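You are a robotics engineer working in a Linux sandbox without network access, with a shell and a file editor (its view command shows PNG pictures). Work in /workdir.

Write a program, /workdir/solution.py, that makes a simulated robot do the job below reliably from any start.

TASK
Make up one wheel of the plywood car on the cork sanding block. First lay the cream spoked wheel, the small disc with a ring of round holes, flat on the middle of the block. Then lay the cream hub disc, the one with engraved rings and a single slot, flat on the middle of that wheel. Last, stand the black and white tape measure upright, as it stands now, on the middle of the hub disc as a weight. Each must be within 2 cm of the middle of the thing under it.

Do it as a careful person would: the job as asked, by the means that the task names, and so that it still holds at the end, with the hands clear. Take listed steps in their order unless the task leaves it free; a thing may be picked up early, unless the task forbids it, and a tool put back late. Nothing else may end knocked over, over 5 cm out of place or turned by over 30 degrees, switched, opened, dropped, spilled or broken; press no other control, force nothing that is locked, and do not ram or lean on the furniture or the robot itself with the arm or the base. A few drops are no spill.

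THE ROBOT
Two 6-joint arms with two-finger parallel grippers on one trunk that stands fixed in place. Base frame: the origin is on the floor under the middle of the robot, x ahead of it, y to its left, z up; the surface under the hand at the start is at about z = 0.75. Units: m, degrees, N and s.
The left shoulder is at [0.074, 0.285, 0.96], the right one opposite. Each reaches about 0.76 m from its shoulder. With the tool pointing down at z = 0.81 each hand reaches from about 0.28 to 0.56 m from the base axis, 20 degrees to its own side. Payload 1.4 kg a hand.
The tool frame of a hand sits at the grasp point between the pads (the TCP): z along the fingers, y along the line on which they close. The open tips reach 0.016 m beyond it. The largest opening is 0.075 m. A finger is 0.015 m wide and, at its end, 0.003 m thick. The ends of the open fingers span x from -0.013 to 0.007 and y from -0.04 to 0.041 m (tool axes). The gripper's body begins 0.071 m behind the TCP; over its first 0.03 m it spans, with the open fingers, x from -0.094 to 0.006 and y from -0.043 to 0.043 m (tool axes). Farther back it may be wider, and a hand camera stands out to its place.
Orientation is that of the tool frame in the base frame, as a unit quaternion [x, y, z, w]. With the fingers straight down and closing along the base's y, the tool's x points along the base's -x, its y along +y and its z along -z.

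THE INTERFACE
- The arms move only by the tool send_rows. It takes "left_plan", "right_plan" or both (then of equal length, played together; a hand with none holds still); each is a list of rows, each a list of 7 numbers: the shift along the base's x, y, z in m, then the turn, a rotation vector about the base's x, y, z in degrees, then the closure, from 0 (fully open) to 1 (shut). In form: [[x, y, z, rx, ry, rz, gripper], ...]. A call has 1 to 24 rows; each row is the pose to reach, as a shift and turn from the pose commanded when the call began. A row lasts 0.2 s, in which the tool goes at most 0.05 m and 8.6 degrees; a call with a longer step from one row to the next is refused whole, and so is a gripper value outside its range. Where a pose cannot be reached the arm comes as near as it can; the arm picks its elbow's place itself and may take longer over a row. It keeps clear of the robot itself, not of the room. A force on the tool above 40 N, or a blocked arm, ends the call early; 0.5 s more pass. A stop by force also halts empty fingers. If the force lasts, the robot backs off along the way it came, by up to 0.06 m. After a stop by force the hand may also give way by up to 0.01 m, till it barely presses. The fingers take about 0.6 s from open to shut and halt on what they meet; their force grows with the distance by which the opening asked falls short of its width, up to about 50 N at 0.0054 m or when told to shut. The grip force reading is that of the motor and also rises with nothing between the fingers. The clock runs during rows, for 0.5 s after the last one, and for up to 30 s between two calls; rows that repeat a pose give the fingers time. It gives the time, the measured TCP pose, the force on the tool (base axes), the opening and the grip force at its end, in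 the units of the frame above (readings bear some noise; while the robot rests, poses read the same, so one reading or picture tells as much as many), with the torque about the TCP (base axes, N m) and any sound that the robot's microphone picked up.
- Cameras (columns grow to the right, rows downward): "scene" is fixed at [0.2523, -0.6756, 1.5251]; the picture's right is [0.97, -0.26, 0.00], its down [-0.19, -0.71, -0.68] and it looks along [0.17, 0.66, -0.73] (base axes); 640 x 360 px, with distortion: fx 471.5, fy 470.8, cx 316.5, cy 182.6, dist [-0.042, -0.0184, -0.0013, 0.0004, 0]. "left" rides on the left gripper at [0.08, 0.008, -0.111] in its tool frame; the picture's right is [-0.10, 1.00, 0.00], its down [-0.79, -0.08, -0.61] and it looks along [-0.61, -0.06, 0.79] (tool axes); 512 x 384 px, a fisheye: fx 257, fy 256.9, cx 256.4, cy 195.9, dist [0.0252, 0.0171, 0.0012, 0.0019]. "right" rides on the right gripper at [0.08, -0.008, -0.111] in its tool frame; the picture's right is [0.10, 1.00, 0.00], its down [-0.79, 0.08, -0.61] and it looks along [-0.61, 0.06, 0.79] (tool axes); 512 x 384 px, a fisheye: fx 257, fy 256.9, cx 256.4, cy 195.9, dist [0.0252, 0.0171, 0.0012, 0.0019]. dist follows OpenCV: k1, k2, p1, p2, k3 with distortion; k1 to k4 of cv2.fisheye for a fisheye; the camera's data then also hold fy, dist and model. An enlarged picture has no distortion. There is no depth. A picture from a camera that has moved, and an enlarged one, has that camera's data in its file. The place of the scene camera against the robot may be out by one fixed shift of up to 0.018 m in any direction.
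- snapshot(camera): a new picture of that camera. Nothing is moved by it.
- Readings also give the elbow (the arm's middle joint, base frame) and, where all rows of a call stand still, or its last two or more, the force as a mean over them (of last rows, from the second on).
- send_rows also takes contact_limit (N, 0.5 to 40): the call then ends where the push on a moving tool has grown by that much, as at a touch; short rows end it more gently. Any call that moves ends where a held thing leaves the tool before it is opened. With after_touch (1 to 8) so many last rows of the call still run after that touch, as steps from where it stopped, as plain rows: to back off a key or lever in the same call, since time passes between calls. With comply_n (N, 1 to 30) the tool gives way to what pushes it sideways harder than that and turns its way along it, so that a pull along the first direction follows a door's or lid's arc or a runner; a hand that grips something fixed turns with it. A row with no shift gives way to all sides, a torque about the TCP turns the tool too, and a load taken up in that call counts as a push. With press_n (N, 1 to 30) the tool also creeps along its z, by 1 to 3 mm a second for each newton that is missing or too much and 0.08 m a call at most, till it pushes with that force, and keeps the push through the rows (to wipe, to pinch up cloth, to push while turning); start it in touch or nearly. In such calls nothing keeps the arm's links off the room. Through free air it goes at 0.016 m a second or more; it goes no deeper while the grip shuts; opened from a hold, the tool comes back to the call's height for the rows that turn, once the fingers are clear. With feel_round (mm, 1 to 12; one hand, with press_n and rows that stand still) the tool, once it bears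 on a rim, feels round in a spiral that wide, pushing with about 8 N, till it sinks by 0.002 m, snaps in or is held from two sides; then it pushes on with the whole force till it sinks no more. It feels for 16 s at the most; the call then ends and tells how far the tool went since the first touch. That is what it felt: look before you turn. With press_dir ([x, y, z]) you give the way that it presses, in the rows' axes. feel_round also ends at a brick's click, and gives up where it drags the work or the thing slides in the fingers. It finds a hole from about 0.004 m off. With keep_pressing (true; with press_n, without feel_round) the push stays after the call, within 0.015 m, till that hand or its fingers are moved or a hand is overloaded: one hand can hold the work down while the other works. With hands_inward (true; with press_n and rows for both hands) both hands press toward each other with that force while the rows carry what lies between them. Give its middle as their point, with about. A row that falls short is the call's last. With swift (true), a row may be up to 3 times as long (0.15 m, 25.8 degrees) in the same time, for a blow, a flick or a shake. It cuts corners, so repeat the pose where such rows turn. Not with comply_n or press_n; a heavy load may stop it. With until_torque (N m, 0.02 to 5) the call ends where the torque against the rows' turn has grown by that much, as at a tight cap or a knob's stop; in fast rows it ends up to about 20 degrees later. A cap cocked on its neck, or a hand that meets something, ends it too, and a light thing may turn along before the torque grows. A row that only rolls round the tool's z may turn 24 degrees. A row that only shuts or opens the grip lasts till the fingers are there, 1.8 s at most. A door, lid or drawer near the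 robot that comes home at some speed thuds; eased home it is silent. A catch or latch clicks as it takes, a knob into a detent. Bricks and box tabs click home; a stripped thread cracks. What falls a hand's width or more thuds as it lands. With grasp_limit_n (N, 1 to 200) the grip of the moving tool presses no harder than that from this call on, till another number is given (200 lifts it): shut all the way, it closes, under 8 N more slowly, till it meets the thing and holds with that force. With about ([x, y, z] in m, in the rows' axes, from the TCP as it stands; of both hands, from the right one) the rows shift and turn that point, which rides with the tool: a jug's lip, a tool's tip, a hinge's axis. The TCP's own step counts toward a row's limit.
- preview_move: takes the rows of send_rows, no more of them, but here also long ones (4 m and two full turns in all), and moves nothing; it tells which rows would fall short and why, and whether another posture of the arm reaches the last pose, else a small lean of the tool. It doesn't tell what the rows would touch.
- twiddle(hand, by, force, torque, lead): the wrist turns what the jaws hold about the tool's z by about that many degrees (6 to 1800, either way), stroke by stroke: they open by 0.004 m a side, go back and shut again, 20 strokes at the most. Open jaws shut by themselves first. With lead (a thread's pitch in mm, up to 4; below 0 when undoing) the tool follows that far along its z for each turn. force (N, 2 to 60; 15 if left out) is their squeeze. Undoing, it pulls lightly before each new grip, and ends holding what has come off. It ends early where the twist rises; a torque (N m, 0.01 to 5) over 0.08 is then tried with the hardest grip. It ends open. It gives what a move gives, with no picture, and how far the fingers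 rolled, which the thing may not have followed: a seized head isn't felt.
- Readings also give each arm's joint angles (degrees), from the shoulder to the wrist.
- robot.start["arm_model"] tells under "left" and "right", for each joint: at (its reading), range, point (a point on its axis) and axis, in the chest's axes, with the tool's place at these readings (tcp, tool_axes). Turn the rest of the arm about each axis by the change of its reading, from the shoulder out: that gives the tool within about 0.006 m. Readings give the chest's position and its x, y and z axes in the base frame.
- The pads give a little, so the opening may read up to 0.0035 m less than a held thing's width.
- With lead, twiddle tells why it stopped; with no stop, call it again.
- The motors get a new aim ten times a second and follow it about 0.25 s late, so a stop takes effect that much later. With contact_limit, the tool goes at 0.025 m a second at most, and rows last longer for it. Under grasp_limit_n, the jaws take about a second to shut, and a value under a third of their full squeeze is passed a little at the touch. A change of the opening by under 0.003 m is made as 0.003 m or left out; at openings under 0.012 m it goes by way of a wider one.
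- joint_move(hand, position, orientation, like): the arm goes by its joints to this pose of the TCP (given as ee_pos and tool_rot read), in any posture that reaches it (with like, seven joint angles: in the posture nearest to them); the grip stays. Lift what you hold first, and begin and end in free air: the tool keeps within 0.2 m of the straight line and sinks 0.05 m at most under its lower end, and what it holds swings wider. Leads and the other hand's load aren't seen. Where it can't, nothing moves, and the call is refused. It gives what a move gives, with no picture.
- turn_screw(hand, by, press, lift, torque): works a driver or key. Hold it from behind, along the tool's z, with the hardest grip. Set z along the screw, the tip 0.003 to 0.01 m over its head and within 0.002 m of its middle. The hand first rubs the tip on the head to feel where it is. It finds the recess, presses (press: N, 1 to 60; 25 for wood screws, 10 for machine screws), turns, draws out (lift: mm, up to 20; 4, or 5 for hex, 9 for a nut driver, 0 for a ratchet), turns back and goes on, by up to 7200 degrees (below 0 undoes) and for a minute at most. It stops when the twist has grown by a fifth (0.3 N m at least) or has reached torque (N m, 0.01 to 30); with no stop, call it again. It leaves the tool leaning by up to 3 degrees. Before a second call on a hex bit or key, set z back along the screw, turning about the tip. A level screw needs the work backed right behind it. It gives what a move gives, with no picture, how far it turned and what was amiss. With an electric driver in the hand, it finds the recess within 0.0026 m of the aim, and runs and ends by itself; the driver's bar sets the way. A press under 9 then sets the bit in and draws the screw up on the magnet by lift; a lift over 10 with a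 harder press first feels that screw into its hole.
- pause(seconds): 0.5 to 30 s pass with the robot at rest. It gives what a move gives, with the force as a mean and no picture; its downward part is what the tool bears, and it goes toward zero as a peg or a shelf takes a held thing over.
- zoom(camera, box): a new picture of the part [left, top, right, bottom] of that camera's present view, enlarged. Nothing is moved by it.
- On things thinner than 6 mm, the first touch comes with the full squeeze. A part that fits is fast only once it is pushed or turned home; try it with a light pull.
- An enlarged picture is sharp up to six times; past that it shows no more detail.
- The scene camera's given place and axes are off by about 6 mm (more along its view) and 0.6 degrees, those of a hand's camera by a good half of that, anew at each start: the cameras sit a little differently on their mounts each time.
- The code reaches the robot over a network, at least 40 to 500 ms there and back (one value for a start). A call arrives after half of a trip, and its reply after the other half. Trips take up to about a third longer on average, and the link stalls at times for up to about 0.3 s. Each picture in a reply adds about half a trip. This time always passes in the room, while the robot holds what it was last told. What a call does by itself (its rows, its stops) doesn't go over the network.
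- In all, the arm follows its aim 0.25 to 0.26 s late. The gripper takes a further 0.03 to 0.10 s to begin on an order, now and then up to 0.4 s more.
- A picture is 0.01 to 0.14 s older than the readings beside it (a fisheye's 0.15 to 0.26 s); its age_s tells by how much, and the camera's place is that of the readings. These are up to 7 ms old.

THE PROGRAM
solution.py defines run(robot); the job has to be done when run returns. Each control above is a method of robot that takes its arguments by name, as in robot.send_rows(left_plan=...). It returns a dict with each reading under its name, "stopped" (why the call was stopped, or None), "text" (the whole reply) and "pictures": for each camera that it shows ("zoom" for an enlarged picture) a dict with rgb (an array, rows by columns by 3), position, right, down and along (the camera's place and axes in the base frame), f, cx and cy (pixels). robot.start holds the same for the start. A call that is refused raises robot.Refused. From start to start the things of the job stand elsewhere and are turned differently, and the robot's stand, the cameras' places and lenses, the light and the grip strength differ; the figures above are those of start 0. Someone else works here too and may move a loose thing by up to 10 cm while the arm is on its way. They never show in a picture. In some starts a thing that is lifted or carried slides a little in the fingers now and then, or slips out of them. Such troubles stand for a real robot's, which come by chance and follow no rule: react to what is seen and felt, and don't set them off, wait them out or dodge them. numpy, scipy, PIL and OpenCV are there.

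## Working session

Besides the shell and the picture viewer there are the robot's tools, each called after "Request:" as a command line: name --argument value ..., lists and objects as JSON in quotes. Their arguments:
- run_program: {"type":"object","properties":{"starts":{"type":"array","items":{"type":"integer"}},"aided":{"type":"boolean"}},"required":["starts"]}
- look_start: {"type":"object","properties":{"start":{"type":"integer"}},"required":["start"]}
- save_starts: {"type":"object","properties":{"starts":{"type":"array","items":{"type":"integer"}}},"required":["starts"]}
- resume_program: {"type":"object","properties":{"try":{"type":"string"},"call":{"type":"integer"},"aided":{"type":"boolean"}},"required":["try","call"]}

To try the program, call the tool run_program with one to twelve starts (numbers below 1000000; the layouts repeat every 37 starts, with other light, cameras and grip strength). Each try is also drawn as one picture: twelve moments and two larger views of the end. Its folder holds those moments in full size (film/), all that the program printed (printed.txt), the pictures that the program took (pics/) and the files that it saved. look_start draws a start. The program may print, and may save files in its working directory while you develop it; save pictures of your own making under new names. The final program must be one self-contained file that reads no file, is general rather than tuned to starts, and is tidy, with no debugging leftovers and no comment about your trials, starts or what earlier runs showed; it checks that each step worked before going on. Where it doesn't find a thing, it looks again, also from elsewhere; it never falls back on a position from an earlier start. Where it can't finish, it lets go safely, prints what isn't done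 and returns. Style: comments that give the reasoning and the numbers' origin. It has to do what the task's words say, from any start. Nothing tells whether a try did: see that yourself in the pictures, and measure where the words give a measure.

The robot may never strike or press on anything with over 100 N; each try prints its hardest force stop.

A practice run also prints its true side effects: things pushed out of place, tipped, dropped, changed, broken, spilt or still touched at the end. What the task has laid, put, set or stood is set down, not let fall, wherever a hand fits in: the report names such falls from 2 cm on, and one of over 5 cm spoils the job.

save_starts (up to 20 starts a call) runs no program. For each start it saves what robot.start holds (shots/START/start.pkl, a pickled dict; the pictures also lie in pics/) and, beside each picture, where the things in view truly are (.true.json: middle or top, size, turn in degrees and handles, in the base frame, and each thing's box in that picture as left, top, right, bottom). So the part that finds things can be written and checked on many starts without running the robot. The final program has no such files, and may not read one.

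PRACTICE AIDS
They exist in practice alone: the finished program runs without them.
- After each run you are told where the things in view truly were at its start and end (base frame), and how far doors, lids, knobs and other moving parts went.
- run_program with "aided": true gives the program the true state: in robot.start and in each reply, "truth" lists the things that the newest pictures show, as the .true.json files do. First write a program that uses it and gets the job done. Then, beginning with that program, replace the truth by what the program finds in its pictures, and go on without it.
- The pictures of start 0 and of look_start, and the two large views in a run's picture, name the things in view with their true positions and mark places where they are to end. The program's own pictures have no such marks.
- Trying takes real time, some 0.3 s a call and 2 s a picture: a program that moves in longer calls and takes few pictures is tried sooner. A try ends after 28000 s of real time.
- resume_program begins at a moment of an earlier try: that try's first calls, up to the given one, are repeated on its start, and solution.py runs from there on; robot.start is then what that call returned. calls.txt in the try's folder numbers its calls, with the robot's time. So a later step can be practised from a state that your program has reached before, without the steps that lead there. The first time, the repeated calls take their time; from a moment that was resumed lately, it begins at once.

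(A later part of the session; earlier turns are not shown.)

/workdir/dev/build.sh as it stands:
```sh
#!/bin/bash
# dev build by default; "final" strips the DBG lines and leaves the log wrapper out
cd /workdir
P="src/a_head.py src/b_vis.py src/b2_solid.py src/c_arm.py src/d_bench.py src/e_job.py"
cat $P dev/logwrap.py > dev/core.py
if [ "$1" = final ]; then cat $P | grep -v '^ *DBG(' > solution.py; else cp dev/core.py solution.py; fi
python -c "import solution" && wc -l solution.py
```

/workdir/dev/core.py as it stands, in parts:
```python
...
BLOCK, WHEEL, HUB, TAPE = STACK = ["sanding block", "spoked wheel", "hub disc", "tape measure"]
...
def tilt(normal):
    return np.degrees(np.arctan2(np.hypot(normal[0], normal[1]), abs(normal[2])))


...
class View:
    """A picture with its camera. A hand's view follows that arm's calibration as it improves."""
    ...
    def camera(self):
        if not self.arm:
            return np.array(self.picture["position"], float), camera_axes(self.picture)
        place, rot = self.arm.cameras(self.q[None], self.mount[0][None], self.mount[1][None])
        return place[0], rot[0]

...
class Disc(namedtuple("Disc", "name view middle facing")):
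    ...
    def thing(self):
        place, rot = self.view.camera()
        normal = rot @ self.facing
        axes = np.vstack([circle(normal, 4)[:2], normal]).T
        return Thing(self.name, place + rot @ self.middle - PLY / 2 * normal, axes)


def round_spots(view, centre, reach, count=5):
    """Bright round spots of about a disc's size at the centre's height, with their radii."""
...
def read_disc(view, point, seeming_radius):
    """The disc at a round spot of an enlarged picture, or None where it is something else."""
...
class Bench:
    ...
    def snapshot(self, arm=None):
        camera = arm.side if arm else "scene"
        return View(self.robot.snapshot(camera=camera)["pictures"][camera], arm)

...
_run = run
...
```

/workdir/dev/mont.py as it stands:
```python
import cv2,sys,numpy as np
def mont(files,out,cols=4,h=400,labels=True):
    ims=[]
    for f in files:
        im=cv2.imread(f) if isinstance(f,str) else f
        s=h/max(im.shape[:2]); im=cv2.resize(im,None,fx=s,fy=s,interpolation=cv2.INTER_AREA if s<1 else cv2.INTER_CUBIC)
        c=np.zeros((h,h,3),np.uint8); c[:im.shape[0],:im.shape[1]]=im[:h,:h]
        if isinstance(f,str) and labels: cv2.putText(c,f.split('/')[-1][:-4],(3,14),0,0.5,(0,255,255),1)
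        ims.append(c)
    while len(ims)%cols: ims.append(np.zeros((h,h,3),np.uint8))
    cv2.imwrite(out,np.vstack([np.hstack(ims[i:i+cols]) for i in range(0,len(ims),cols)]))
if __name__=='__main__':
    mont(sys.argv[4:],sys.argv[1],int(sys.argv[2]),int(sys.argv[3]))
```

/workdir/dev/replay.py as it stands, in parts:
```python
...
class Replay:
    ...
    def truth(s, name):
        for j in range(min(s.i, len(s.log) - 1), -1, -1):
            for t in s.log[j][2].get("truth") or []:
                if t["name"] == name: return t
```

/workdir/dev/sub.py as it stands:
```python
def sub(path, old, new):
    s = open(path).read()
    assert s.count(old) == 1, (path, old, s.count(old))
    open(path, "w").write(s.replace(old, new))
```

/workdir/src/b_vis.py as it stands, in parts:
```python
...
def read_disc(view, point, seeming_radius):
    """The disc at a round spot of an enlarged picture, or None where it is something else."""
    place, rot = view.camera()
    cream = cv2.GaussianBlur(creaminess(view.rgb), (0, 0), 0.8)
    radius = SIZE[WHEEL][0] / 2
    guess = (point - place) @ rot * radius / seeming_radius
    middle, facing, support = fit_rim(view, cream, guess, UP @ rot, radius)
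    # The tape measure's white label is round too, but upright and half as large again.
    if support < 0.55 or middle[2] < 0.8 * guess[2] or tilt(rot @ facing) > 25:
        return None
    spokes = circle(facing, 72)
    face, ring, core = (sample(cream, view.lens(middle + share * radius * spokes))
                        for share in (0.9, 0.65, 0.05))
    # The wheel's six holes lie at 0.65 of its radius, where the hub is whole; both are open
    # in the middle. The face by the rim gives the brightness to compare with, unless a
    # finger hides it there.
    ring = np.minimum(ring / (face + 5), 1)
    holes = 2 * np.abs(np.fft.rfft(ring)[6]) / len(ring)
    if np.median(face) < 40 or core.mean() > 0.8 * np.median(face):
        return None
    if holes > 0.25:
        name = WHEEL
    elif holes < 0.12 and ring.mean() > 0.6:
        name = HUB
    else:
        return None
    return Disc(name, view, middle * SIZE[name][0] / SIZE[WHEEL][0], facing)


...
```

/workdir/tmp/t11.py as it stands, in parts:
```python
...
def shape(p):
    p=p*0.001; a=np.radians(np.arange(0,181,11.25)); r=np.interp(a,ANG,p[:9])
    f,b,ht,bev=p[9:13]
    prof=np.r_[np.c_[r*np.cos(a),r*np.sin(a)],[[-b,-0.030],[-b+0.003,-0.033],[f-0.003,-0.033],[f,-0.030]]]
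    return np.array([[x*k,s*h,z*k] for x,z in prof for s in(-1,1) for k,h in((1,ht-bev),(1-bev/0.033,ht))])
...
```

```bash
cd /workdir && bash dev/build.sh >/dev/null; cp final_v1.py solution.py; cat > tmp/creamtest2.py <<'EOF'
import pickle, sys, cv2, numpy as np, importlib.util
spec=importlib.util.spec_from_file_location('s','/workdir/dev/core.py'); s=importlib.util.module_from_spec(spec); spec.loader.exec_module(s)
np.set_printoptions(precision=1, suppress=True, linewidth=200)
K=pickle.load(open('tmp/cream.pkl','rb'))
f=s.fit_rim; rec=[]
def fr(*a):
    r=f(*a); rec.append(r); return r[0],r[1],max(r[2],0.56) if r[2]>0.15 else 0
s.fit_rim=fr
seen=set()
for tag,cam,p,name,c in K:
    key=(tag.split(':')[0],)+tuple(np.round(p['position'],2))+(round(p['f'],-2),)
    if key in seen: continue
    seen.add(key)
    v=s.View(p)
    out=[]
    for sp in s.round_spots(v,c,0.03,3):
        rec.clear(); d=s.read_disc(v,*sp); m,n,sup=rec[0]
        pl,rot=v.camera()
        out.append('%s sup %.2f d %.0f tilt %.0f %s'%(d.name[:3] if d else '---',sup,np.linalg.norm(m)*1000,s.tilt(rot@n),(pl+rot@m-c)*1000))
    print(tag[-14:],cam,name[:3],'|'.join(out))
EOF
python tmp/creamtest2.py
```

```text
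29_start250:96 right spo spo sup 0.72 d 264 tilt 3 [-0.9 -4.7  0.4]|--- sup 0.11 d 306 tilt 11 [ 17.2 -31.  -36.9]|--- sup 0.24 d 330 tilt 7 [ 27.3  13.7 -59.6]
9_start250:102 right spo spo sup 0.78 d 165 tilt 3 [ 1.5  0.7 -0.4]|--- sup 0.14 d 146 tilt 4 [ -1.1 -23.9  -0. ]
9_start250:107 right spo spo sup 0.86 d 146 tilt 3 [ 2.   2.1 -1.1]|--- sup 0.00 d 133 tilt 6 [ -0.4 -13.7  -1.8]
29_start253:91 right spo spo sup 0.74 d 268 tilt 9 [ 5.8 -1.3  2.2]|--- sup 0.00 d 15 tilt 0 [-118.9  -24.6  238.3]
29_start253:97 right spo spo sup 0.99 d 183 tilt 9 [0.6 3.5 2.8]
9_start253:107 right spo spo sup 0.99 d 146 tilt 9 [-0.5  5.2  2.7]
9_start253:172 right hub hub sup 0.65 d 273 tilt 9 [ 7.3 -1.9 -1. ]|--- sup 0.00 d 292 tilt 4 [ 22.2 -16.7 -15. ]
9_start253:178 right hub hub sup 0.89 d 184 tilt 9 [1.1 5.  0.3]
9_start253:189 right hub hub sup 0.97 d 148 tilt 9 [-0.3  4.6  0.7]
30_start250:97 right spo spo sup 0.88 d 280 tilt 3 [-1.1 -9.1 -4.6]
0_start250:173 right spo spo sup 0.89 d 285 tilt 3 [ -1.  -10.3  -5.3]
0_start251:101 right spo spo sup 0.75 d 273 tilt 8 [-1.6 -6.  -1. ]
0_start251:106 right spo spo sup 0.51 d 161 tilt 11 [-2.9 -2.6  1.1]|--- sup 0.00 d 125 tilt 0 [-40.   -6.2  13.8]
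0_start251:111 right spo spo sup 0.49 d 159 tilt 11 [-4.3 -2.2  2.3]
0_start251:119 right spo --- sup 0.37 d 127 tilt 5 [-16.7   0.3   6.6]
0_start251:122 right spo spo sup 0.68 d 146 tilt 8 [ 0.4 -3.4 -1.3]
0_start251:192 right hub hub sup 0.54 d 282 tilt 1 [ 1.4 -4.2 -6. ]|--- sup 0.13 d 316 tilt 20 [  9.   27.8 -32.4]
0_start251:197 right hub --- sup 0.38 d 148 tilt 4 [ -6.6 -12.6   8.7]|--- sup 0.18 d 208 tilt 13 [ 10.7  39.2 -24.5]
0_start251:208 right hub hub sup 0.64 d 147 tilt 1 [ 2.3 -1.  -1.8]
0_start251:211 right hub hub sup 0.63 d 147 tilt 1 [ 2.4 -1.  -1.9]
0_start251:212 right hub hub sup 0.37 d 131 tilt 3 [ -6.9 -11.9   4.5]
0_start252:146 left hub hub sup 0.74 d 284 tilt 2 [11.7  0.5  0.6]|--- sup 0.00 d 186 tilt 23 [-67.5  -5.7  65.7]
0_start252:151 left hub hub sup 0.41 d 185 tilt 3 [19.9  3.7 -6.9]
0_start252:160 left hub hub sup 0.63 d 152 tilt 3 [6.8 1.6 3.5]
30_start253:89 right spo spo sup 0.82 d 267 tilt 8 [5.8 2.3 3.5]
30_start253:94 right spo spo sup 0.86 d 176 tilt 8 [2.4 5.1 2.8]
0_start253:100 right spo spo sup 0.82 d 145 tilt 10 [1.  6.1 2.5]
0_start253:171 right hub hub sup 0.99 d 282 tilt 8 [9.2 4.4 3.2]
0_start253:176 right hub hub sup 1.00 d 168 tilt 8 [5.2 5.9 5. ]|--- sup 0.00 d 178 tilt 31 [ -1.4   1.5 -20.8]
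0_start253:184 right hub --- sup 0.97 d 149 tilt 8 [3.4 6.2 5.9]|--- sup 0.14 d 154 tilt 10 [  1.    6.3 -10.7]|--- sup 0.14 d 127 tilt 10 [-16.1 -13.7  -1.6]
0_start256:115 left spo spo sup 0.98 d 276 tilt 15 [ 7.3 -1.5 12.5]
0_start256:131 left spo --- sup 0.34 d 328 tilt 7 [ 30.1 -15.8 -26.2]
0_start256:136 left spo --- sup 0.98 d 162 tilt 16 [ 2.2 -9.7 10.7]
0_start256:154 left spo 
409:113 hand spo --- sup 0.21 d 543 tilt 30 [ 138.7  -87.3 -128.9]
409:114 hand spo --- sup 0.17 d 544 tilt 30 [ 139.2  -87.7 -129.4]
409:121 hand spo --- sup 0.32 d 297 tilt 2 [-33.1  -7.2  38.3]
409:129 hand spo spo sup 0.51 d 306 tilt 4 [-0.8  0.  15.8]|--- sup 0.18 d 349 tilt 3 [ 40.1  -6.3 -13.7]
409:130 hand spo spo sup 0.52 d 306 tilt 4 [-0.4 -0.5 15.2]|--- sup 0.21 d 347 tilt 4 [ 39.   -5.3 -12.5]
409:134 scene spo spo sup 0.72 d 976 tilt 6 [ 11.2  -0.2 -20.5]|--- sup 0.27 d 1139 tilt 3 [  53.4  103.2 -141.2]|--- sup 0.40 d 1194 tilt 54 [  36.8  149.6 -179. ]
409:137 scene spo spo sup 0.71 d 975 tilt 7 [ 11.1  -0.7 -19.8]|--- sup 0.31 d 1143 tilt 3 [  54.1  105.6 -144.5]|--- sup 0.38 d 1188 tilt 54 [  36.2  146.6 -175. ]
409:163 hand spo --- sup 0.15 d 545 tilt 4 [ 70.4  24.4 -52.1]|spo sup 0.46 d 442 tilt 7 [-8.2 -9.   8.6]
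409:174 hand spo 
409:184 hand spo --- sup 0.22 d 507 tilt 5 [ 37.7  14.  -35.4]|spo sup 0.63 d 452 tilt 7 [ 3.2 -1.1  5.4]
409:185 hand spo --- sup 0.17 d 507 tilt 5 [ 37.6  13.8 -35.1]|spo sup 0.62 d 452 tilt 7 [ 3.2 -1.1  5.3]
409:195 hand spo --- sup 0.37 d 366 tilt 2 [-26.9  -2.9  42. ]|--- sup 0.27 d 389 tilt 18 [-10.4  30.8  18.7]
409:205 hand spo --- sup 0.34 d 360 tilt 5 [-39.2   0.1  36.1]|--- sup 0.18 d 475 tilt 1 [ 50.8   8.8 -40.2]
409:267 hand spo spo sup 0.54 d 505 tilt 5 [ 5.3  2.7 18.4]
409:282 hand spo --- sup 0.16 d 336 tilt 2 [ 44.   28.6 -31.3]|spo sup 0.48 d 270 tilt 6 [-3.9 -4.6  6.2]
409:290 hand spo --- sup 0.17 d 337 tilt 3 [ 33.6  43.3 -29. ]|spo sup 0.71 d 272 tilt 6 [-1.8 -4.1  4. ]|--- sup 0.16 d 292 tilt 8 [  4.3  -0.2 -15.8]
409:300 hand spo --- sup 0.13 d 341 tilt 5 [ 49.3  14.  -32.8]|spo sup 0.50 d 276 tilt 6 [-6.9 -0.1  6.7]
409:301 hand spo --- sup 0.35 d 249 tilt 5 [-24.9   2.5  26.8]|--- sup 0.17 d 334 tilt 3 [ 44.3  14.3 -27.5]
409:330 hand spo --- sup 0.15 d 539 tilt 2 [ 67.4  22.8 -48.6]|spo sup 0.47 d 442 tilt 7 [-7.6 -9.4  8.4]
409:340 hand spo 
409:360 hand spo --- sup 0.36 d 366 tilt 1 [-26.8  -2.9  42.2]|--- sup 0.30 d 392 tilt 17 [-8.6 31.  16.5]
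409:442 hand spo --- sup 0.20 d 509 tilt 4 [ 38.7  14.9 -35.9]|spo sup 0.59 d 453 tilt 7 [ 3.3 -0.6  5.3]
409:608 hand spo 
```

```bash
cd /workdir && cat dev/replay.py | head -40; cat dev/logwrap.py; ls runs | wc -l; ls runs | tail -30; nproc; df -h /workdir | tail -1
```

```text
"""Replay a logged run through a given build, with hooks."""
import pickle
class End(BaseException): pass
class Replay:
    class Refused(Exception): pass
    def __init__(s, d):
        s.log = pickle.load(open(d + "/log.pkl", "rb")); s.start = s.log[0][2]; s.i = 0
    def __getattr__(s, n):
        def g(**k):
            s.i += 1
            if s.i >= len(s.log) or s.log[s.i][0] != n: raise End(f"diverged at {s.i}/{len(s.log)}")
            return s.log[s.i][2]
        return g
    def truth(s, name):
        for j in range(min(s.i, len(s.log) - 1), -1, -1):
            for t in s.log[j][2].get("truth") or []:
                if t["name"] == name: return t


# ==== DEV ONLY
import pickle as _pickle, traceback as _tb, contextlib as _cl
_L = None
def DBG(*a):
    print(f"[{len(_L.log) - 1 if _L else ''}]", *a)
class _Log:
    def __init__(s, robot):
        s._r = robot; s.start = robot.start; s.Refused = robot.Refused; s.log = [("start", {}, robot.start)]
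    def __getattr__(s, n):
        f = getattr(s._r, n)
        def g(**k):
            r = f(**k); s.log.append((n, k, r)); return r
        return g
_run = run
def run(robot):
    global _L
    np.set_printoptions(precision=1, suppress=True, linewidth=200, legacy="1.25")
    _L = L = _Log(robot)
    with open("out.txt", "w") as o, _cl.redirect_stdout(o):
        try:
            _run(L)
        except Exception:
            print("CRASH", _tb.format_exc())
        finally:
            _pickle.dump(L.log, open("log.pkl", "wb"))
    print("\n".join(l[:150] for l in open("out.txt").read().splitlines() if not l.startswith("[") and " is in its place" not in l)[-500:])
170
027_start236
027_start242
027_start244
027_start245
027_start246
027_start247
028_start400
028_start401
028_start402
028_start403
028_start404
028_start405
028_start406
028_start407
028_start408
028_start409
028_start410
028_start411
029_start250
029_start251
029_start252
029_start253
029_start254
029_start255
030_start250
030_start251
030_start252
030_start253
030_start255
030_start256
2
/dev/vda        252G   21G   61G  25% /
```

```bash
cd /workdir && cat > tmp/weakstat.py <<'EOF'
import sys, glob, pickle, io, contextlib, numpy as np
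sys.path.insert(0,'dev')
import core as s
from replay import Replay, End
np.set_printoptions(precision=1, suppress=True, linewidth=200)
s.DBG=lambda *a:None
rd, fr = s.read_disc, s.fit_rim
def read(view, point, r):
    rec=[]
    def f(*a):
        x=fr(*a); rec.append(x); return x[0],x[1],(0.56 if 0.3<x[2]<0.55 else x[2])
    s.fit_rim=f; d=rd(view,point,r); s.fit_rim=fr
    sup=rec[0][2]; N[0]+=1
    if d and sup<0.55:
        t=R.truth(d.name); th=d.thing()
        print(name,R.i,'hand' if view.arm else 'scene',d.name,'sup %.2f'%sup,'d %.0f'%(np.linalg.norm(d.middle)*1000),'tilt %.1f'%s.tilt(th.rot[:,2]),th.point*1000,t and (th.point-t['centre'])*1000,file=sys.stderr)
        return None
    return d
s.read_disc=read
N=[0]
for d in sorted(glob.glob('runs/02[4-8]_*'))[int(sys.argv[1])::2]:
    name=d[5:]
    if '409' in name: continue
    R=Replay(d)
    try:
        with contextlib.redirect_stdout(io.StringIO()): s._run(R)
        print(name,'full',N,file=sys.stderr)
    except End as e: print(name,e,N,file=sys.stderr)
EOF
(OMP_NUM_THREADS=1 timeout 560 python tmp/weakstat.py 0 2> tmp/w0.txt &  OMP_NUM_THREADS=1 timeout 560 python tmp/weakstat.py 1 2> tmp/w1.txt; wait); cat tmp/w0.txt tmp/w1.txt
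```

```text
024_start236 diverged at 110/313 [25]
024_start238 diverged at 74/335 [43]
024_start240 44 hand hub disc sup 0.36 d 235 tilt 16.4 [356.5 -12.3 807.8] [-189.5  156.7   56.8]
024_start240 diverged at 69/314 [62]
Traceback (most recent call last):
  File "/workdir/tmp/weakstat.py", line 24, in <module>
    R=Replay(d)
  File "/workdir/dev/replay.py", line 7, in __init__
    s.log = pickle.load(open(d + "/log.pkl", "rb")); s.start = s.log[0][2]; s.i = 0
                        ~~~~^^^^^^^^^^^^^^^^^^^^^^
FileNotFoundError: [Errno 2] No such file or directory: 'runs/025_start0/log.pkl'
024_start237 diverged at 72/309 [15]
024_start239 diverged at 72/338 [30]
024_start241 diverged at 78/334 [50]
026_start236 diverged at 74/497 [67]
026_start242 diverged at 76/488 [86]
027_start236 diverged at 148/538 [122]
027_start244 diverged at 75/572 [139]
027_start246 diverged at 66/306 [155]
Traceback (most recent call last):
  File "/workdir/tmp/weakstat.py", line 24, in <module>
    R=Replay(d)
  File "/workdir/dev/replay.py", line 7, in __init__
    s.log = pickle.load(open(d + "/log.pkl", "rb")); s.start = s.log[0][2]; s.i = 0
                        ~~~~^^^^^^^^^^^^^^^^^^^^^^
FileNotFoundError: [Errno 2] No such file or directory: 'runs/028_start400/log.pkl'
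```

```bash
cd /workdir && cat > tmp/weakstat2.py <<'EOF'
import sys, glob, pickle, os, numpy as np
sys.path.insert(0,'dev')
import core as s
np.set_printoptions(precision=0, suppress=True, linewidth=200)
fr=s.fit_rim; rec=[]
def f(*a):
    x=fr(*a); rec.append(x); return x[0],x[1],(0.56 if 0.3<x[2]<0.55 else x[2])
s.fit_rim=f
n=0; good=0
for d in sorted(glob.glob('runs/02[1-7]_*'),reverse=True)[int(sys.argv[1])::2]:
    if not os.path.exists(d+'/log.pkl'): continue
    L=pickle.load(open(d+'/log.pkl','rb')); T={}
    for i,(nm,k,r) in enumerate(L):
        for t in r.get('truth') or []: T[t['name']]=t
        if nm!='zoom': continue
        p=r['pictures']['zoom']; v=s.View(p); pl,rot=v.camera()
        h,w=p['rgb'].shape[:2]
        ray=rot@np.r_[(np.array([w/2,h/2])-v.centre)/v.focal,1]
        if ray[2]>-0.1: continue
        c=pl+ray*(0.768-pl[2])/ray[2]
        for sp in s.round_spots(v,c,0.015,3):
            rec.clear(); dd=s.read_disc(v,*sp); n+=1
            if dd and rec[0][2]<0.55:
                th=dd.thing(); t=T.get(dd.name)
                print(d[5:],i,k['camera'],dd.name,'sup %.2f'%rec[0][2],'d %.0f'%(np.linalg.norm(dd.middle)*1000),'tilt %.1f'%s.tilt(th.rot[:,2]),th.point*1000,t and (th.point-t['centre'])*1000,flush=True)
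            elif dd: good+=1
    print('#',d,n,good,flush=True)
EOF
(OMP_NUM_THREADS=1 timeout 500 python tmp/weakstat2.py 0 > tmp/w0.txt 2>&1 &  OMP_NUM_THREADS=1 timeout 500 python tmp/weakstat2.py 1 > tmp/w1.txt 2>&1; wait); grep -v '^#' tmp/w0.txt tmp/w1.txt | cut -d: -f2- | sort -k7,7 | head -90; tail -qn1 tmp/w0.txt tmp/w1.txt
```

```text
024_start236 106 left hub disc sup 0.31 d 254 tilt 8.9 [ 419. -196.  775.] [ -54. -208.   24.]
024_start240 143 right hub disc sup 0.31 d 271 tilt 3.5 [496. -42. 756.] [-50. 127.   5.]
027_start244 271 left hub disc sup 0.31 d 630 tilt 3.8 [ 604. -134.  663.] [ 124. -113.  -88.]
021_start208 68 right hub disc sup 0.33 d 156 tilt 6.3 [406. -74. 790.] [-80.  51.  39.]
026_start242 418 right hub disc sup 0.33 d 194 tilt 1.6 [421. -94. 777.] [ 68.   2. -22.]
027_start244 525 left hub disc sup 0.33 d 630 tilt 3.4 [ 605. -134.  662.] [ 125. -113.  -89.]
024_start236 198 right hub disc sup 0.34 d 149 tilt 16.5 [ 458. -210.  791.] [ -15. -222.   40.]
024_start240 156 right hub disc sup 0.34 d 249 tilt 12.4 [361.   1. 801.] [-185.  170.   50.]
027_start236 297 right hub disc sup 0.34 d 150 tilt 15.4 [ 383. -118.  791.] [ -90. -130.   40.]
026_start240 168 right hub disc sup 0.35 d 248 tilt 10.1 [361.   0. 802.] [-185.  169.   51.]
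022_start220 159 left hub disc sup 0.36 d 158 tilt 15.8 [383. -41. 789.] [-121. -113.   38.]
024_start239 261 right hub disc sup 0.36 d 193 tilt 11.1 [450. 169. 802.] [ 30.  16. -34.]
024_start239 261 right hub disc sup 0.36 d 217 tilt 4.0 [472. 176. 791.] [ 52.  23. -45.]
021_start206 74 right hub disc sup 0.37 d 163 tilt 5.7 [450.  30. 782.] [-69. -47.  31.]
024_start237 183 left hub disc sup 0.37 d 183 tilt 1.9 [393.  57. 779.] [ 22.  45. -18.]
024_start241 194 left hub disc sup 0.37 d 160 tilt 2.2 [464. -63. 788.] [ -3. -27.  -7.]
026_start236 195 left hub disc sup 0.37 d 161 tilt 4.0 [464.   4. 788.] [-8. -9. -8.]
027_start236 220 right hub disc sup 0.37 d 150 tilt 14.3 [339. -89. 792.] [-134. -101.   41.]
026_start236 70 right hub disc sup 0.38 d 150 tilt 12.5 [494. -53. 791.] [ 21. -65.  40.]
026_start243 191 left hub disc sup 0.38 d 161 tilt 12.0 [514.  66. 807.] [ -2. -13.  -8.]
027_start236 255 left hub disc sup 0.38 d 121 tilt 3.8 [ 347. -138.  770.] [-126. -150.   19.]
027_start236 420 right hub disc sup 0.38 d 145 tilt 9.9 [ 417. -131.  800.] [-6. -3.  1.]
027_start236 70 right hub disc sup 0.38 d 150 tilt 13.0 [493. -54. 789.] [ 20. -66.  38.]
021_start206 70 right hub disc sup 0.39 d 162 tilt 8.1 [538. -33. 781.] [  19. -110.   30.]
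021_start209 148 left hub disc sup 0.39 d 221 tilt 1.3 [496.  -9. 766.] [ 57. -40. -34.]
022_start212 127 left hub disc sup 0.39 d 218 tilt 2.3 [506. -87. 770.] [ 62. -27. -26.]
022_start217 149 left hub disc sup 0.39 d 150 tilt 7.6 [448.  -1. 803.] [ -2. -16.   5.]
027_start236 143 right hub disc sup 0.39 d 151 tilt 16.3 [386. -96. 792.] [ -87. -108.   41.]
022_start212 122 left hub disc sup 0.40 d 219 tilt 2.7 [580. -80. 768.] [ 64. -24. -26.]
023_start230 105 left hub disc sup 0.40 d 173 tilt 19.4 [407.  88. 789.] [-89. 188.  38.]
024_start239 266 right hub disc sup 0.40 d 216 tilt 4.2 [423. 128. 796.] [ 52.  22. -46.]
021_start204 114 right hub disc sup 0.41 d 151 tilt 10.9 [384.   7. 796.] [-3.  9. -3.]
021_start207 69 right hub disc sup 0.41 d 154 tilt 18.2 [397. -87. 792.] [-83. -66.  41.]
021_start210 125 left hub disc sup 0.41 d 164 tilt 3.6 [476. -35. 795.] [  4. -27.  -1.]
022_start221 102 right hub disc sup 0.41 d 158 tilt 15.3 [ 354. -109.  790.] [-111.  -87.   39.]
022_start221 102 right hub disc sup 0.41 d 164 tilt 13.2 [ 363. -112.  790.] [-102.  -90.   39.]
024_start238 70 right hub disc sup 0.41 d 150 tilt 9.2 [ 475. -122.  792.] [  32. -245.   41.]
024_start239 187 left hub disc sup 0.41 d 156 tilt 6.2 [489.  46. 792.] [ 8. -7. -4.]
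026_start236 416 right hub disc sup 0.41 d 144 tilt 10.2 [ 290. -114.  801.] [-6.  1.  1.]
021_start209 101 left hub disc sup 0.42 d 155 tilt 9.7 [393. -22. 788.] [-133.   56.   37.]
023_start228 138 left hub disc sup 0.42 d 155 tilt 4.9 [437.  47. 794.] [ -0. -11.  -2.]
023_start232 171 left hub disc sup 0.42 d 149 tilt 5.9 [446.  -6. 792.] [ 0. -1. -6.]
027_start247 341 left hub disc sup 0.42 d 214 tilt 2.9 [ 387. -123.  795.] [  7. -24.  11.]
023_start231 115 left hub disc sup 0.43 d 161 tilt 5.3 [392. -78. 791.] [  1. -23.  -6.]
026_start236 421 right hub disc sup 0.43 d 144 tilt 9.8 [362. -57. 803.] [-7.  3.  1.]
024_start240 254 right hub disc sup 0.44 d 157 tilt 6.3 [303. -54. 802.] [ 6. 10. -4.]
023_start229 123 right hub disc sup 0.47 d 137 tilt 3.8 [ 340. -227.  751.] [-146. -158.    0.]
021_start210 103 left hub disc sup 0.48 d 180 tilt 4.9 [475. -30. 758.] [  4. -21.   7.]
021_start210 109 left hub disc sup 0.48 d 180 tilt 4.7 [475. -30. 758.] [  4. -21.   7.]
024_start238 230 right hub disc sup 0.49 d 141 tilt 3.7 [436.  44. 761.] [-3.  6. 10.]
024_start238 228 right hub disc sup 0.50 d 140 tilt 3.4 [435.  44. 762.] [-4.  6. 11.]
024_start239 258 right hub disc sup 0.50 d 136 tilt 1.0 [416. 141. 749.] [ -6. -13.  -2.]
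027_start247 204 left hub disc sup 0.50 d 172 tilt 4.7 [472. -20. 764.] [  4. -12.  13.]
027_start247 198 left hub disc sup 0.51 d 171 tilt 5.2 [471. -20. 764.] [  3. -12.  13.]
# runs/021_start200 1598 873
# runs/021_start201 1700 955
```

```bash
cd /workdir && cp -r src src_v5 && PYTHONPATH=dev python - <<'EOF'
from sub import sub
sub('src/b_vis.py','if support < 0.55 or middle','if support < 0.45 or middle')
sub('src/b_vis.py','''    if holes > 0.25:
        name = WHEEL
    elif holes < 0.12 and ring.mean() > 0.6:
''','''    if holes > 0.25:
        name = WHEEL
    elif holes < 0.12 and ring.mean() > 0.6 and support > 0.55:  # a plain face proves less than holes do
''')
EOF
tail -c 200 src/b_vis.py | cat -A | tail -4; head -4 src/b2_solid.py | cat -A; bash dev/build.sh; python tmp/creamtest.py; cat runs/028_start409/printed.txt | head -40
```

```text
        if np.linalg.norm(pixel - guess) > 0.8 * reach:$
            return None$
        rays.append(unit(rot @ np.r_[(pixel - view.centre) / view.focal, 1]))$
    return place, np.array(rays), pads$
$
$
# -- the block and the tape measure$
$
1432 solution.py
38 57
Trouble: the right arm stopped in row 8 (right hand): the held thing left the tool; the commanded pose is now the measured one
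Trouble: the spoked wheel is no longer where it was
Trouble: no camera shows the spoked wheel
Trouble: the spoked wheel is no longer where it was
Trouble: no camera shows the spoked wheel
Trouble: no camera shows the spoked wheel
Trouble: no camera shows the spoked wheel
Trouble: no camera shows the spoked wheel
The spoked wheel is NOT in its place on the sanding block.
The hub disc is NOT in its place on the spoked wheel.
The tape measure is NOT in its place on the hub disc.
```

Request:
run_program --starts '[409]' --aided true

```text
start 409: the program ran to its end; ended at 214 s after 175 calls; force stops 0; side effects: none; picture: runs/031_start409/film.png
truly, at the start (base frame, m): spoked wheel middle [0.554, -0.076, 0.751], turned -92.0 degrees; sanding block middle [0.403, -0.003, 0.765], turned 106.0 degrees; hub disc middle [0.483, 0.017, 0.751], turned 109.0 degrees; tape measure middle [0.428, 0.107, 0.783], turned 0.0 degrees; display base middle [0.505, -0.555, 0.756], turned -90.0 degrees; side panel middle [0.585, 0.14, 0.807], turned 18.0 degrees; dashboard middle [0.566, 0.091, 0.751], turned -109.0 degrees; windscreen frame middle [0.585, 0.169, 0.789], turned 108.0 degrees; side panel middle [0.58, 0.156, 0.757], turned 18.0 degrees; steering wheel middle [0.588, 0.155, 0.771], turned 108.0 degrees; console rib middle [0.59, 0.09, 0.751], turned -99.0 degrees; bulkhead middle [0.608, 0.148, 0.78], turned 108.0 degrees; wing mirror middle [0.566, 0.239, 0.751], turned 40.0 degrees; rear bumper middle [0.579, -0.3, 0.751], turned -90.0 degrees; seat side middle [0.592, -0.026, 0.751], turned -68.0 degrees; front bumper middle [0.61, -0.36, 0.751], turned -90.0 degrees
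truly, at the end (base frame, m): spoked wheel middle [0.402, -0.007, 0.781], turned -92.0 degrees; sanding block middle [0.403, -0.003, 0.765], turned 106.0 degrees; hub disc middle [0.403, -0.009, 0.784], turned 111.0 degrees; tape measure middle [0.402, -0.008, 0.819], turned 0.0 degrees; display base middle [0.505, -0.555, 0.756], turned -90.0 degrees; instruction sheet middle [0.525, 0.565, 0.75], its own corners [[0.415, 0.631, 0.75], [0.425, 0.484, 0.751], [0.635, 0.499, 0.75], [0.625, 0.646, 0.75]], 100% lying open; spent plywood sheet middle [0.57, 0.375, 0.751], turned 7.0 degrees; rear bumper middle [0.579, -0.3, 0.751], turned -90.0 degrees; front bumper middle [0.61, -0.36, 0.751], turned -90.0 degrees; wing mirror middle [0.566, 0.239, 0.751], turned 40.0 degrees; axle bar middle [0.58, -0.2, 0.751], turned -90.0 degrees; windscreen frame middle [0.585, 0.169, 0.789], turned 108.0 degrees; side panel middle [0.585, 0.14, 0.807], turned 18.0 degrees; side panel middle [0.58, 0.156, 0.757], turned 18.0 degrees; belly plate middle [0.622, 0.223, 0.751], turned -78.0 degrees; boot lid middle [0.629, 0.229, 0.757], turned -74.0 degrees
```

```bash
cd /workdir && cat runs/031_start409/printed.txt; echo ---; cut -c1-170 runs/031_start409/out.txt | head -90; diff -r src src_v5
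```

```text
---
[1] solid scene sanding block [413.7 -21.5 765. ] -74 0.68
[7] solid scene tape measure [439.5  84.6 783.8] 5 0.32
[9] tips left True [-0.2  0.2  1.4]
[12] solid left sanding block [404.2 -13.6 765. ] -74 0.9
[12] solid left tape measure [427.3  98.8 783.8] 1 0.8
[13] disc left hub disc raw [484.6   8.4 756.9] 1.84 cal [481.1  11.5 753. ] 0.0 True
[16] solid left sanding block [400.   -8.9 765. ] 107 0.9
[16] solid left tape measure [425.1 101.9 783.8] -178 0.67
[17] disc left hub disc raw [481.3  12.1 753.6] 0.05 cal [481.3  11.6 753.3] 0.03 True
[21] solid left sanding block [402.9  -6.9 765. ] 106 0.8
[21] solid left tape measure [426.5 101.5 783.8] -179 0.45
[22] disc left hub disc raw [482.7  13.  752.9] 0.16 cal [482.1  11.9 752.8] 0.12 True
[26] tips right True [-1.5  2.8  4.2]
[29] solid right sanding block [396.7   0.9 765. ] 104 0.95
[29] solid right tape measure [427.3 114.2 783.8] 2 0.59
[30] disc right hub disc raw [477.9  19.4 754.1] 2.2 cal [488.5  16.6 753. ] 0.0 True
[33] solid right sanding block [408.7  -5.7 765. ] -76 0.85
[35] disc right hub disc raw [488.5  12.5 752.8] 0.65 cal [488.4  15.6 753. ] 0.21 True
[39] solid right sanding block [407.5  -4.3 765. ] 108 0.89
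[39] solid right tape measure [430.6 106.6 783.8] 3 0.64
[40] disc right hub disc raw [488.7  17.6 753.8] 0.84 cal [487.4  16.1 753.2] 0.14 True
[40] STEP spoked wheel arm costs [61.4  7.4] t 52.0
[43] solid right sanding block [405.   -5.3 765. ] 106 0.87
[44] disc right hub disc raw [485.8  15.6 753.5] 0.15 cal [485.9  15.3 753.4] 0.12 True
[48]  review 0 [0. 0. 0.] tilt 0.0 cream 0
[51] solid right sanding block [408.7  -9.1 765. ] 105 0.84
[51] solid right tape measure [436.1 100.6 783.8] 176 0.45
[53] disc right spoked wheel raw [559.1 -79.7 750.9] 0.26 cal [558.8 -79.3 751.2] 0.19 True
[53]  grip right 3.5 [557.6 -80.8 765.3] 50 20
[57] solid right tape measure [435.9 104.  783.8] 4 0.51
[58] disc right spoked wheel raw [558. -78. 752.] 0.06 cal [558.7 -78.5 752.3] 0.01 True
[69]   touch miss along, across, up [-1.6 -0.6  0.5] tool [ 2.1  0.6 16.3] roll 0.15 F [-4.2, -0.8, 2.5]
[70]   width 0.0301
[70]  put [408.6  -9.2 797.9] 50 1.4
[70]   routes [4.2 7.1 4.8 4.8 3.9 4.9]
[72]   held spoked wheel moved [0. 0. 0.] at [560.5 -78.8 847.4] tilt 0.3 0.0301 True
[75] solid right sanding block [405.8  -5.6 765. ] 105 0.79
[75] solid right tape measure [433.4 103.6 783.8] 16 0.52
[76]   held spoked wheel moved [2.  2.  0.2] at [453.4 -43.  844.4] tilt 0.4 0.0301 False
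[79]   release miss [-0.2 -1.2 -0.4] F [-0.5, -1.5, 0.5]
[84] solid right sanding block [405.9  -6.3 765. ] 106 0.79
[85] disc right hub disc raw [486.7  14.6 753.5] 0.09 cal [486.8  14.6 753.4] 0.08 True
[86] disc right spoked wheel raw [405.7  -8.8 782.9] 0.05 cal [405.7  -8.8 782.9] 0.04 True
[86]  review 1 [-0.2 -2.5 16.4] tilt 0.0 cream 0
[86] STEP hub disc arm costs [3.8 2.8] t 106.9
[89] solid right sanding block [407.2  -7.  765. ] 105 0.81
[89] solid right tape measure [434.8 104.1 783.8] 5 0.55
[90] disc right hub disc raw [488.4  13.8 753.3] 0.06 cal [488.4  13.9 753.3] 0.05 True
[90]  grip right 2.9 [487.4  12.1 767.4] 60 20
[94] solid right sanding block [408.1  -6.1 765. ] 105 0.79
[95] disc right hub disc raw [488.   15.3 753.3] 0.28 cal [488.   15.7 753.3] 0.2 True
[106]   touch miss along, across, up [-2.   0.5  0.5] tool [ 1.7 -0.6 16.5] roll -0.04 F [-3.3, -2.7, 4.0]
[107]   width 0.0294
[107]  put [407.1  -7.8 800.8] 60 1.4
[107]   routes [1.1 2.3 2.1 3.3 3.9 4.9]
[109]   held hub disc moved [-0.1  0.   0.8] at [484.7  15.9 796.2] tilt 1.5 0.0292 False
[112] solid right sanding block [406.3  -4.2 765. ] 105 0.73
[113] disc right spoked wheel raw [406.7  -8.1 782.5] 0.26 cal [406.6  -7.7 782.6] 0.2 True
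[114]   held hub disc moved [-0.1 -1.2 -0.1] at [454.3 -33.7 799.1] tilt 6.1 0.0294 False
[117]   release miss [ 0.3 -0.6  2.1] F [0.7, -1.2, 1.2]
[122] solid right sanding block [406.1  -5.  765. ] 106 0.77
[123] disc on disc [407.4  -9.5 786.2] 0.04 [407.4  -9.5 786. ]
[127]  review 2 [ 1.3 -4.4 19.5] tilt 0.0 cream 0
[127] STEP tape measure arm costs [1.2 4. ] t 152.6
[131] solid left sanding block [398.6  -8.3 765. ] 105 0.77
[131] solid left tape measure [426.9 101.4 783.8] -2 0.78
[132] disc on disc [401.1 -14.9 786. ] 0.22 [401.1 -14.9 786. ]
[136]  review 2 [ 2.4 -6.6 19.5] tilt 0.0 cream 0
[139] solid left sanding block [399.6  -8.6 765. ] -74 0.71
[139] solid left tape measure [425.6 101.  783.8] 178 0.73
[139]  grip left 1.0 [425.6 101.  791.8] -2.1338179816161755 5
[143] solid left sanding block [397.5  -4.1 765. ] 106 0.68
[143] solid left tape measure [425.8 102.5 783.8] -1 0.87
[144]   clasp [425.5 102.5 783.8] -1.0 0.87
[149]   clasp [424.9 101.7 783.8] 0.6 0.92
[150]   width 0.0316
[150]  put [395.9  -4.  825. ] -1 0.5
[150]   routes [ 1.   6.9  2.1  9.1  3.9 15.3]
[152]   share 0.94
[152]   held tape measure moved [0.  0.  1.2] at [423.2 104.6 831.7] tilt 0.4 0.0316 False
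[155] solid left sanding block [396.8  -6.9 765. ] 105 0.73
[156] disc on disc [399.5 -14.6 785.9] 0.11 [399.4 -14.5 786. ]
[157]   share 0.86
[157]   held tape measure moved [0. 0. 0.] at [398.3  86.3 832.4] tilt 0.3 0.0316 False
[159]   share 0.95
[159]   held tape measure moved [ 0.   0.  -2.1] at [399.5 -14.1 846.5] tilt 0.2 0.0316 False
[163]   release miss [ 0.   1.  -0.1] F [-0.4, 0.3, 1.4]
[169] solid left sanding block [399.2 -11.  765. ] 105 0.38
[169] solid left tape measure [398.3 -14.1 819.8] -2 0.75
[174]  review 3 [-0.9 -3.2 54.8] tilt 0.0 cream 0
diff -r src/b_vis.py src_v5/b_vis.py
191c191
<     if support < 0.45 or middle[2] < 0.8 * guess[2] or tilt(rot @ facing) > 25:
---
>     if support < 0.55 or middle[2] < 0.8 * guess[2] or tilt(rot @ facing) > 25:
205c205
<     elif holes < 0.12 and ring.mean() > 0.6 and support > 0.55:  # a plain face proves less than holes do
---
>     elif holes < 0.12 and ring.mean() > 0.6:
```

```bash
cd /workdir && sed -n 66,84p runs/028_start409/calls.txt | cut -c1-200; python - <<'EOF'
import pickle
L=pickle.load(open('runs/031_start409/log.pkl','rb'))
print(L[0][2].keys())
pickle.dump({'arm_model':L[0][2]['arm_model'],'chest position':L[0][2]['chest position']},open('tmp/model409.pkl','wb'))
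print(L[0][2]['arm_model'])
EOF
```

```text
66 80.7 s send_rows
67 82.0 s send_rows
68 83.1 s pause
69 83.3 s zoom
70 86.1 s send_rows
71 88.7 s send_rows
72 88.8 s zoom
73 92.2 s send_rows
74 93.9 s send_rows
75 95.9 s send_rows
76 101.0 s send_rows
77 105.6 s send_rows
78 106.8 s pause
79 106.9 s snapshot
80 107.4 s zoom
81 107.7 s zoom
82 107.9 s zoom
83 108.2 s zoom
84 111.0 s send_rows
dict_keys(['stopped', 'text', 'time_s', 'left_ee_pos', 'left_tool_rot', 'left_ft_force', 'left_ft_torque', 'left_gripper_width', 'left_grip_force', 'left_joint angles', 'left_elbow', 'right_ee_pos', 'right_tool_rot', 'right_ft_force', 'right_ft_torque', 'right_gripper_width', 'right_grip_force', 'right_joint angles', 'right_elbow', 'chest position', 'chest axes', 'truth', 'pictures', 'arm_model'])
{'left': {'at': [40.79, 10.37, 0.0, 85.77, 83.59, 90.22, 40.58], 'range': [[-148.0, 173.0], [-88.0, 118.0], [0.0, 0.0], [2.0, 175.0], [-88.0, 88.0], [2.0, 178.0], [-118.0, 118.0]], 'point': [[0.06, 0.3, -0.0409], [0.0751, 0.2869, 0.0], [0.0751, 0.2869, 0.0], [0.1111, 0.2559, 0.2597], [0.3004, 0.0925, 0.2932], [0.3306, 0.0665, 0.2193], [0.3009, 0.0923, 0.1839]], 'axis': [[0.0, 0.0, -1.0], [0.6533, 0.7571, 0.0], [0.0, 0.0, 0.0], [0.6533, 0.7571, 0.0], [0.6533, 0.7571, 0.0], [0.7571, -0.6533, 0.0048], [-0.0062, 0.0002, 1.0]], 'slides': [False, False, False, False, False, False, False], 'tcp': [0.2577, 0.0924, 0.0526], 'tool_axes': [[-1.0, 0.0036, -0.0062], [0.0036, 1.0, -0.0002], [0.0062, -0.0002, -1.0]]}, 'right': {'at': [-31.76, 4.74, 0.0, 94.44, 80.61, 90.56, -31.51], 'range': [[-148.0, 173.0], [-88.0, 118.0], [0.0, 0.0], [2.0, 175.0], [-88.0, 88.0], [2.0, 178.0], [-118.0, 118.0]], 'point': [[0.06, -0.3, -0.0409], [0.077, -0.3105, 0.0], [0.077, -0.3105, 0.0], [0.0956, -0.322, 0.2631], [0.3093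, -0.4543, 0.2833], [0.3432, -0.4753, 0.2094], [0.3095, -0.4548, 0.174]], 'axis': [[0.0, 0.0, 1.0], [0.5263, 0.8503, 0.0], [0.0, 0.0, 0.0], [0.5263, 0.8503, 0.0], [0.5263, 0.8503, 0.0], [-0.8503, 0.5263, -0.0037], [-0.002, -0.0103, -0.9999]], 'slides': [False, False, False, False, False, False, False], 'tcp': [0.2652, -0.456, 0.0431], 'tool_axes': [[-1.0, 0.0043, 0.002], [0.0043, 0.9999, -0.0103], [-0.002, -0.0103, -0.9999]]}}
```

```bash
cd /workdir && python - <<'EOF'
import pickle
m=pickle.load(open('tmp/model409.pkl','rb'))
open('dev/resume409.py','w').write('''

_run3 = run
def run(robot):
    st = robot.start
    for k, v in %r.items(): st.setdefault(k, v)
    st.setdefault("pictures", {})
    for c in ("left", "right", "scene"):
        st["pictures"][c] = robot.snapshot(camera=c)["pictures"][c]
    _run3(robot)
''' % m)
EOF
cat dev/core.py dev/resume409.py > solution.py; python -c "import solution"
```

```text
(no output)
```

Request:
resume_program --try "028_start409" --call 78 --aided true

```text
start 409: the program ran to its end; ended at 531 s after 426 calls; force stops 0; side effects: wheel doesn't lie flat; picture: runs/032_start409/film.png
truly, at the start (base frame, m): spoked wheel middle [0.554, -0.076, 0.751], turned -92.0 degrees; sanding block middle [0.403, -0.003, 0.765], turned 106.0 degrees; hub disc middle [0.483, 0.017, 0.751], turned 109.0 degrees; tape measure middle [0.428, 0.107, 0.783], turned 0.0 degrees; display base middle [0.505, -0.555, 0.756], turned -90.0 degrees; side panel middle [0.585, 0.14, 0.807], turned 18.0 degrees; dashboard middle [0.566, 0.091, 0.751], turned -109.0 degrees; windscreen frame middle [0.585, 0.169, 0.789], turned 108.0 degrees; side panel middle [0.58, 0.156, 0.757], turned 18.0 degrees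; steering wheel middle [0.588, 0.155, 0.771], turned 108.0 degrees; console rib middle [0.59, 0.09, 0.751], turned -99.0 degrees; bulkhead middle [0.608, 0.148, 0.78], turned 108.0 degrees; wing mirror middle [0.566, 0.239, 0.751], turned 40.0 degrees; rear bumper middle [0.579, -0.3, 0.751], turned -90.0 degrees; seat side middle [0.592, -0.026, 0.751], turned -68.0 degrees; front bumper middle [0.61, -0.36, 0.751], turned -90.0 degrees
truly, at the end (base frame, m): spoked wheel middle [0.587, -0.055, 0.756], turned -78.0 degrees; sanding block middle [0.313, 0.039, 0.765], turned 107.0 degrees; hub disc middle [0.483, 0.017, 0.751], turned 109.0 degrees; tape measure middle [0.428, 0.107, 0.783], turned 0.0 degrees; display base middle [0.505, -0.555, 0.756], turned -90.0 degrees; instruction sheet middle [0.525, 0.565, 0.75], its own corners [[0.415, 0.631, 0.75], [0.425, 0.484, 0.751], [0.635, 0.499, 0.75], [0.625, 0.646, 0.75]], 100% lying open; spent plywood sheet middle [0.57, 0.375, 0.751], turned 7.0 degrees; rear bumper middle [0.579, -0.3, 0.751], turned -90.0 degrees; front bumper middle [0.61, -0.36, 0.751], turned -90.0 degrees; wing mirror middle [0.566, 0.239, 0.751], turned 40.0 degrees; axle bar middle [0.58, -0.2, 0.751], turned -90.0 degrees; windscreen frame middle [0.585, 0.169, 0.789], turned 108.0 degrees; side panel middle [0.585, 0.14, 0.807], turned 18.0 degrees; side panel middle [0.58, 0.156, 0.757], turned 18.0 degrees; belly plate middle [0.622, 0.223, 0.751], turned -78.0 degrees; boot lid middle [0.629, 0.229, 0.757], turned -74.0 degrees
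Trouble: no camera shows the spoked wheel
Trouble: no camera shows the spoked wheel
Trouble: no camera shows the spoked wheel
Trouble: no camera shows the spoked wheel
Trouble: no camera shows the spoked wheel
The spoked wheel is NOT in its place on the sanding block.
The hub disc is NOT in its place on the spoked wheel.
The tape measure is NOT in its place on the hub disc.
```

```bash
cd /workdir && cp final_v1.py solution.py && cut -c1-170 runs/032_start409/out.txt | head -40; ls runs/032_start409/pics | head -30; cat tmp/mont.py
```

```text
[1] solid scene sanding block [326.2  18.6 765. ] 107 0.69
Trouble: no camera shows the spoked wheel
Trouble: no camera shows the spoked wheel
Trouble: no camera shows the spoked wheel
Trouble: no camera shows the spoked wheel
Trouble: no camera shows the spoked wheel
The spoked wheel is NOT in its place on the sanding block.
The hub disc is NOT in its place on the spoked wheel.
The tape measure is NOT in its place on the hub disc.
097_left.json
097_left.png
098_right.json
098_right.png
099_scene.json
099_scene.png
100_scene.json
100_scene.png
101_scene.json
101_scene.png
102_zoom.json
102_zoom.png
103_zoom.json
103_zoom.png
104_zoom.json
104_zoom.png
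105_zoom.json
105_zoom.png
106_zoom.json
106_zoom.png
109_scene.json
109_scene.png
110_zoom.json
110_zoom.png
111_zoom.json
111_zoom.png
112_zoom.json
112_zoom.png
113_zoom.json
113_zoom.png
import cv2, glob, numpy as np, sys
d=f'runs/{sys.argv[1]}/pics/'; lo,hi=int(sys.argv[2]),int(sys.argv[3]); S=int(sys.argv[4]) if len(sys.argv)>4 else 200; C=1600//S
fs=[f for f in sorted(glob.glob(d+'*.png')) if lo<=int(f.split('/')[-1][:3])<=hi]
ims=[]
for f in fs:
    im=cv2.resize(cv2.imread(f),(S,S),interpolation=cv2.INTER_AREA); cv2.putText(im,f.split('/')[-1][:-4],(3,15),0,0.5,(0,255,255),1); ims.append(im)
while len(ims)%C: ims.append(ims[0]*0)
cv2.imwrite('tmp/m.png',np.vstack([np.hstack(ims[i:i+C]) for i in range(0,len(ims),C)]))
```

```bash
cd /workdir && python tmp/mont.py 032_start409 97 150 200
```

```text
(no output)
```

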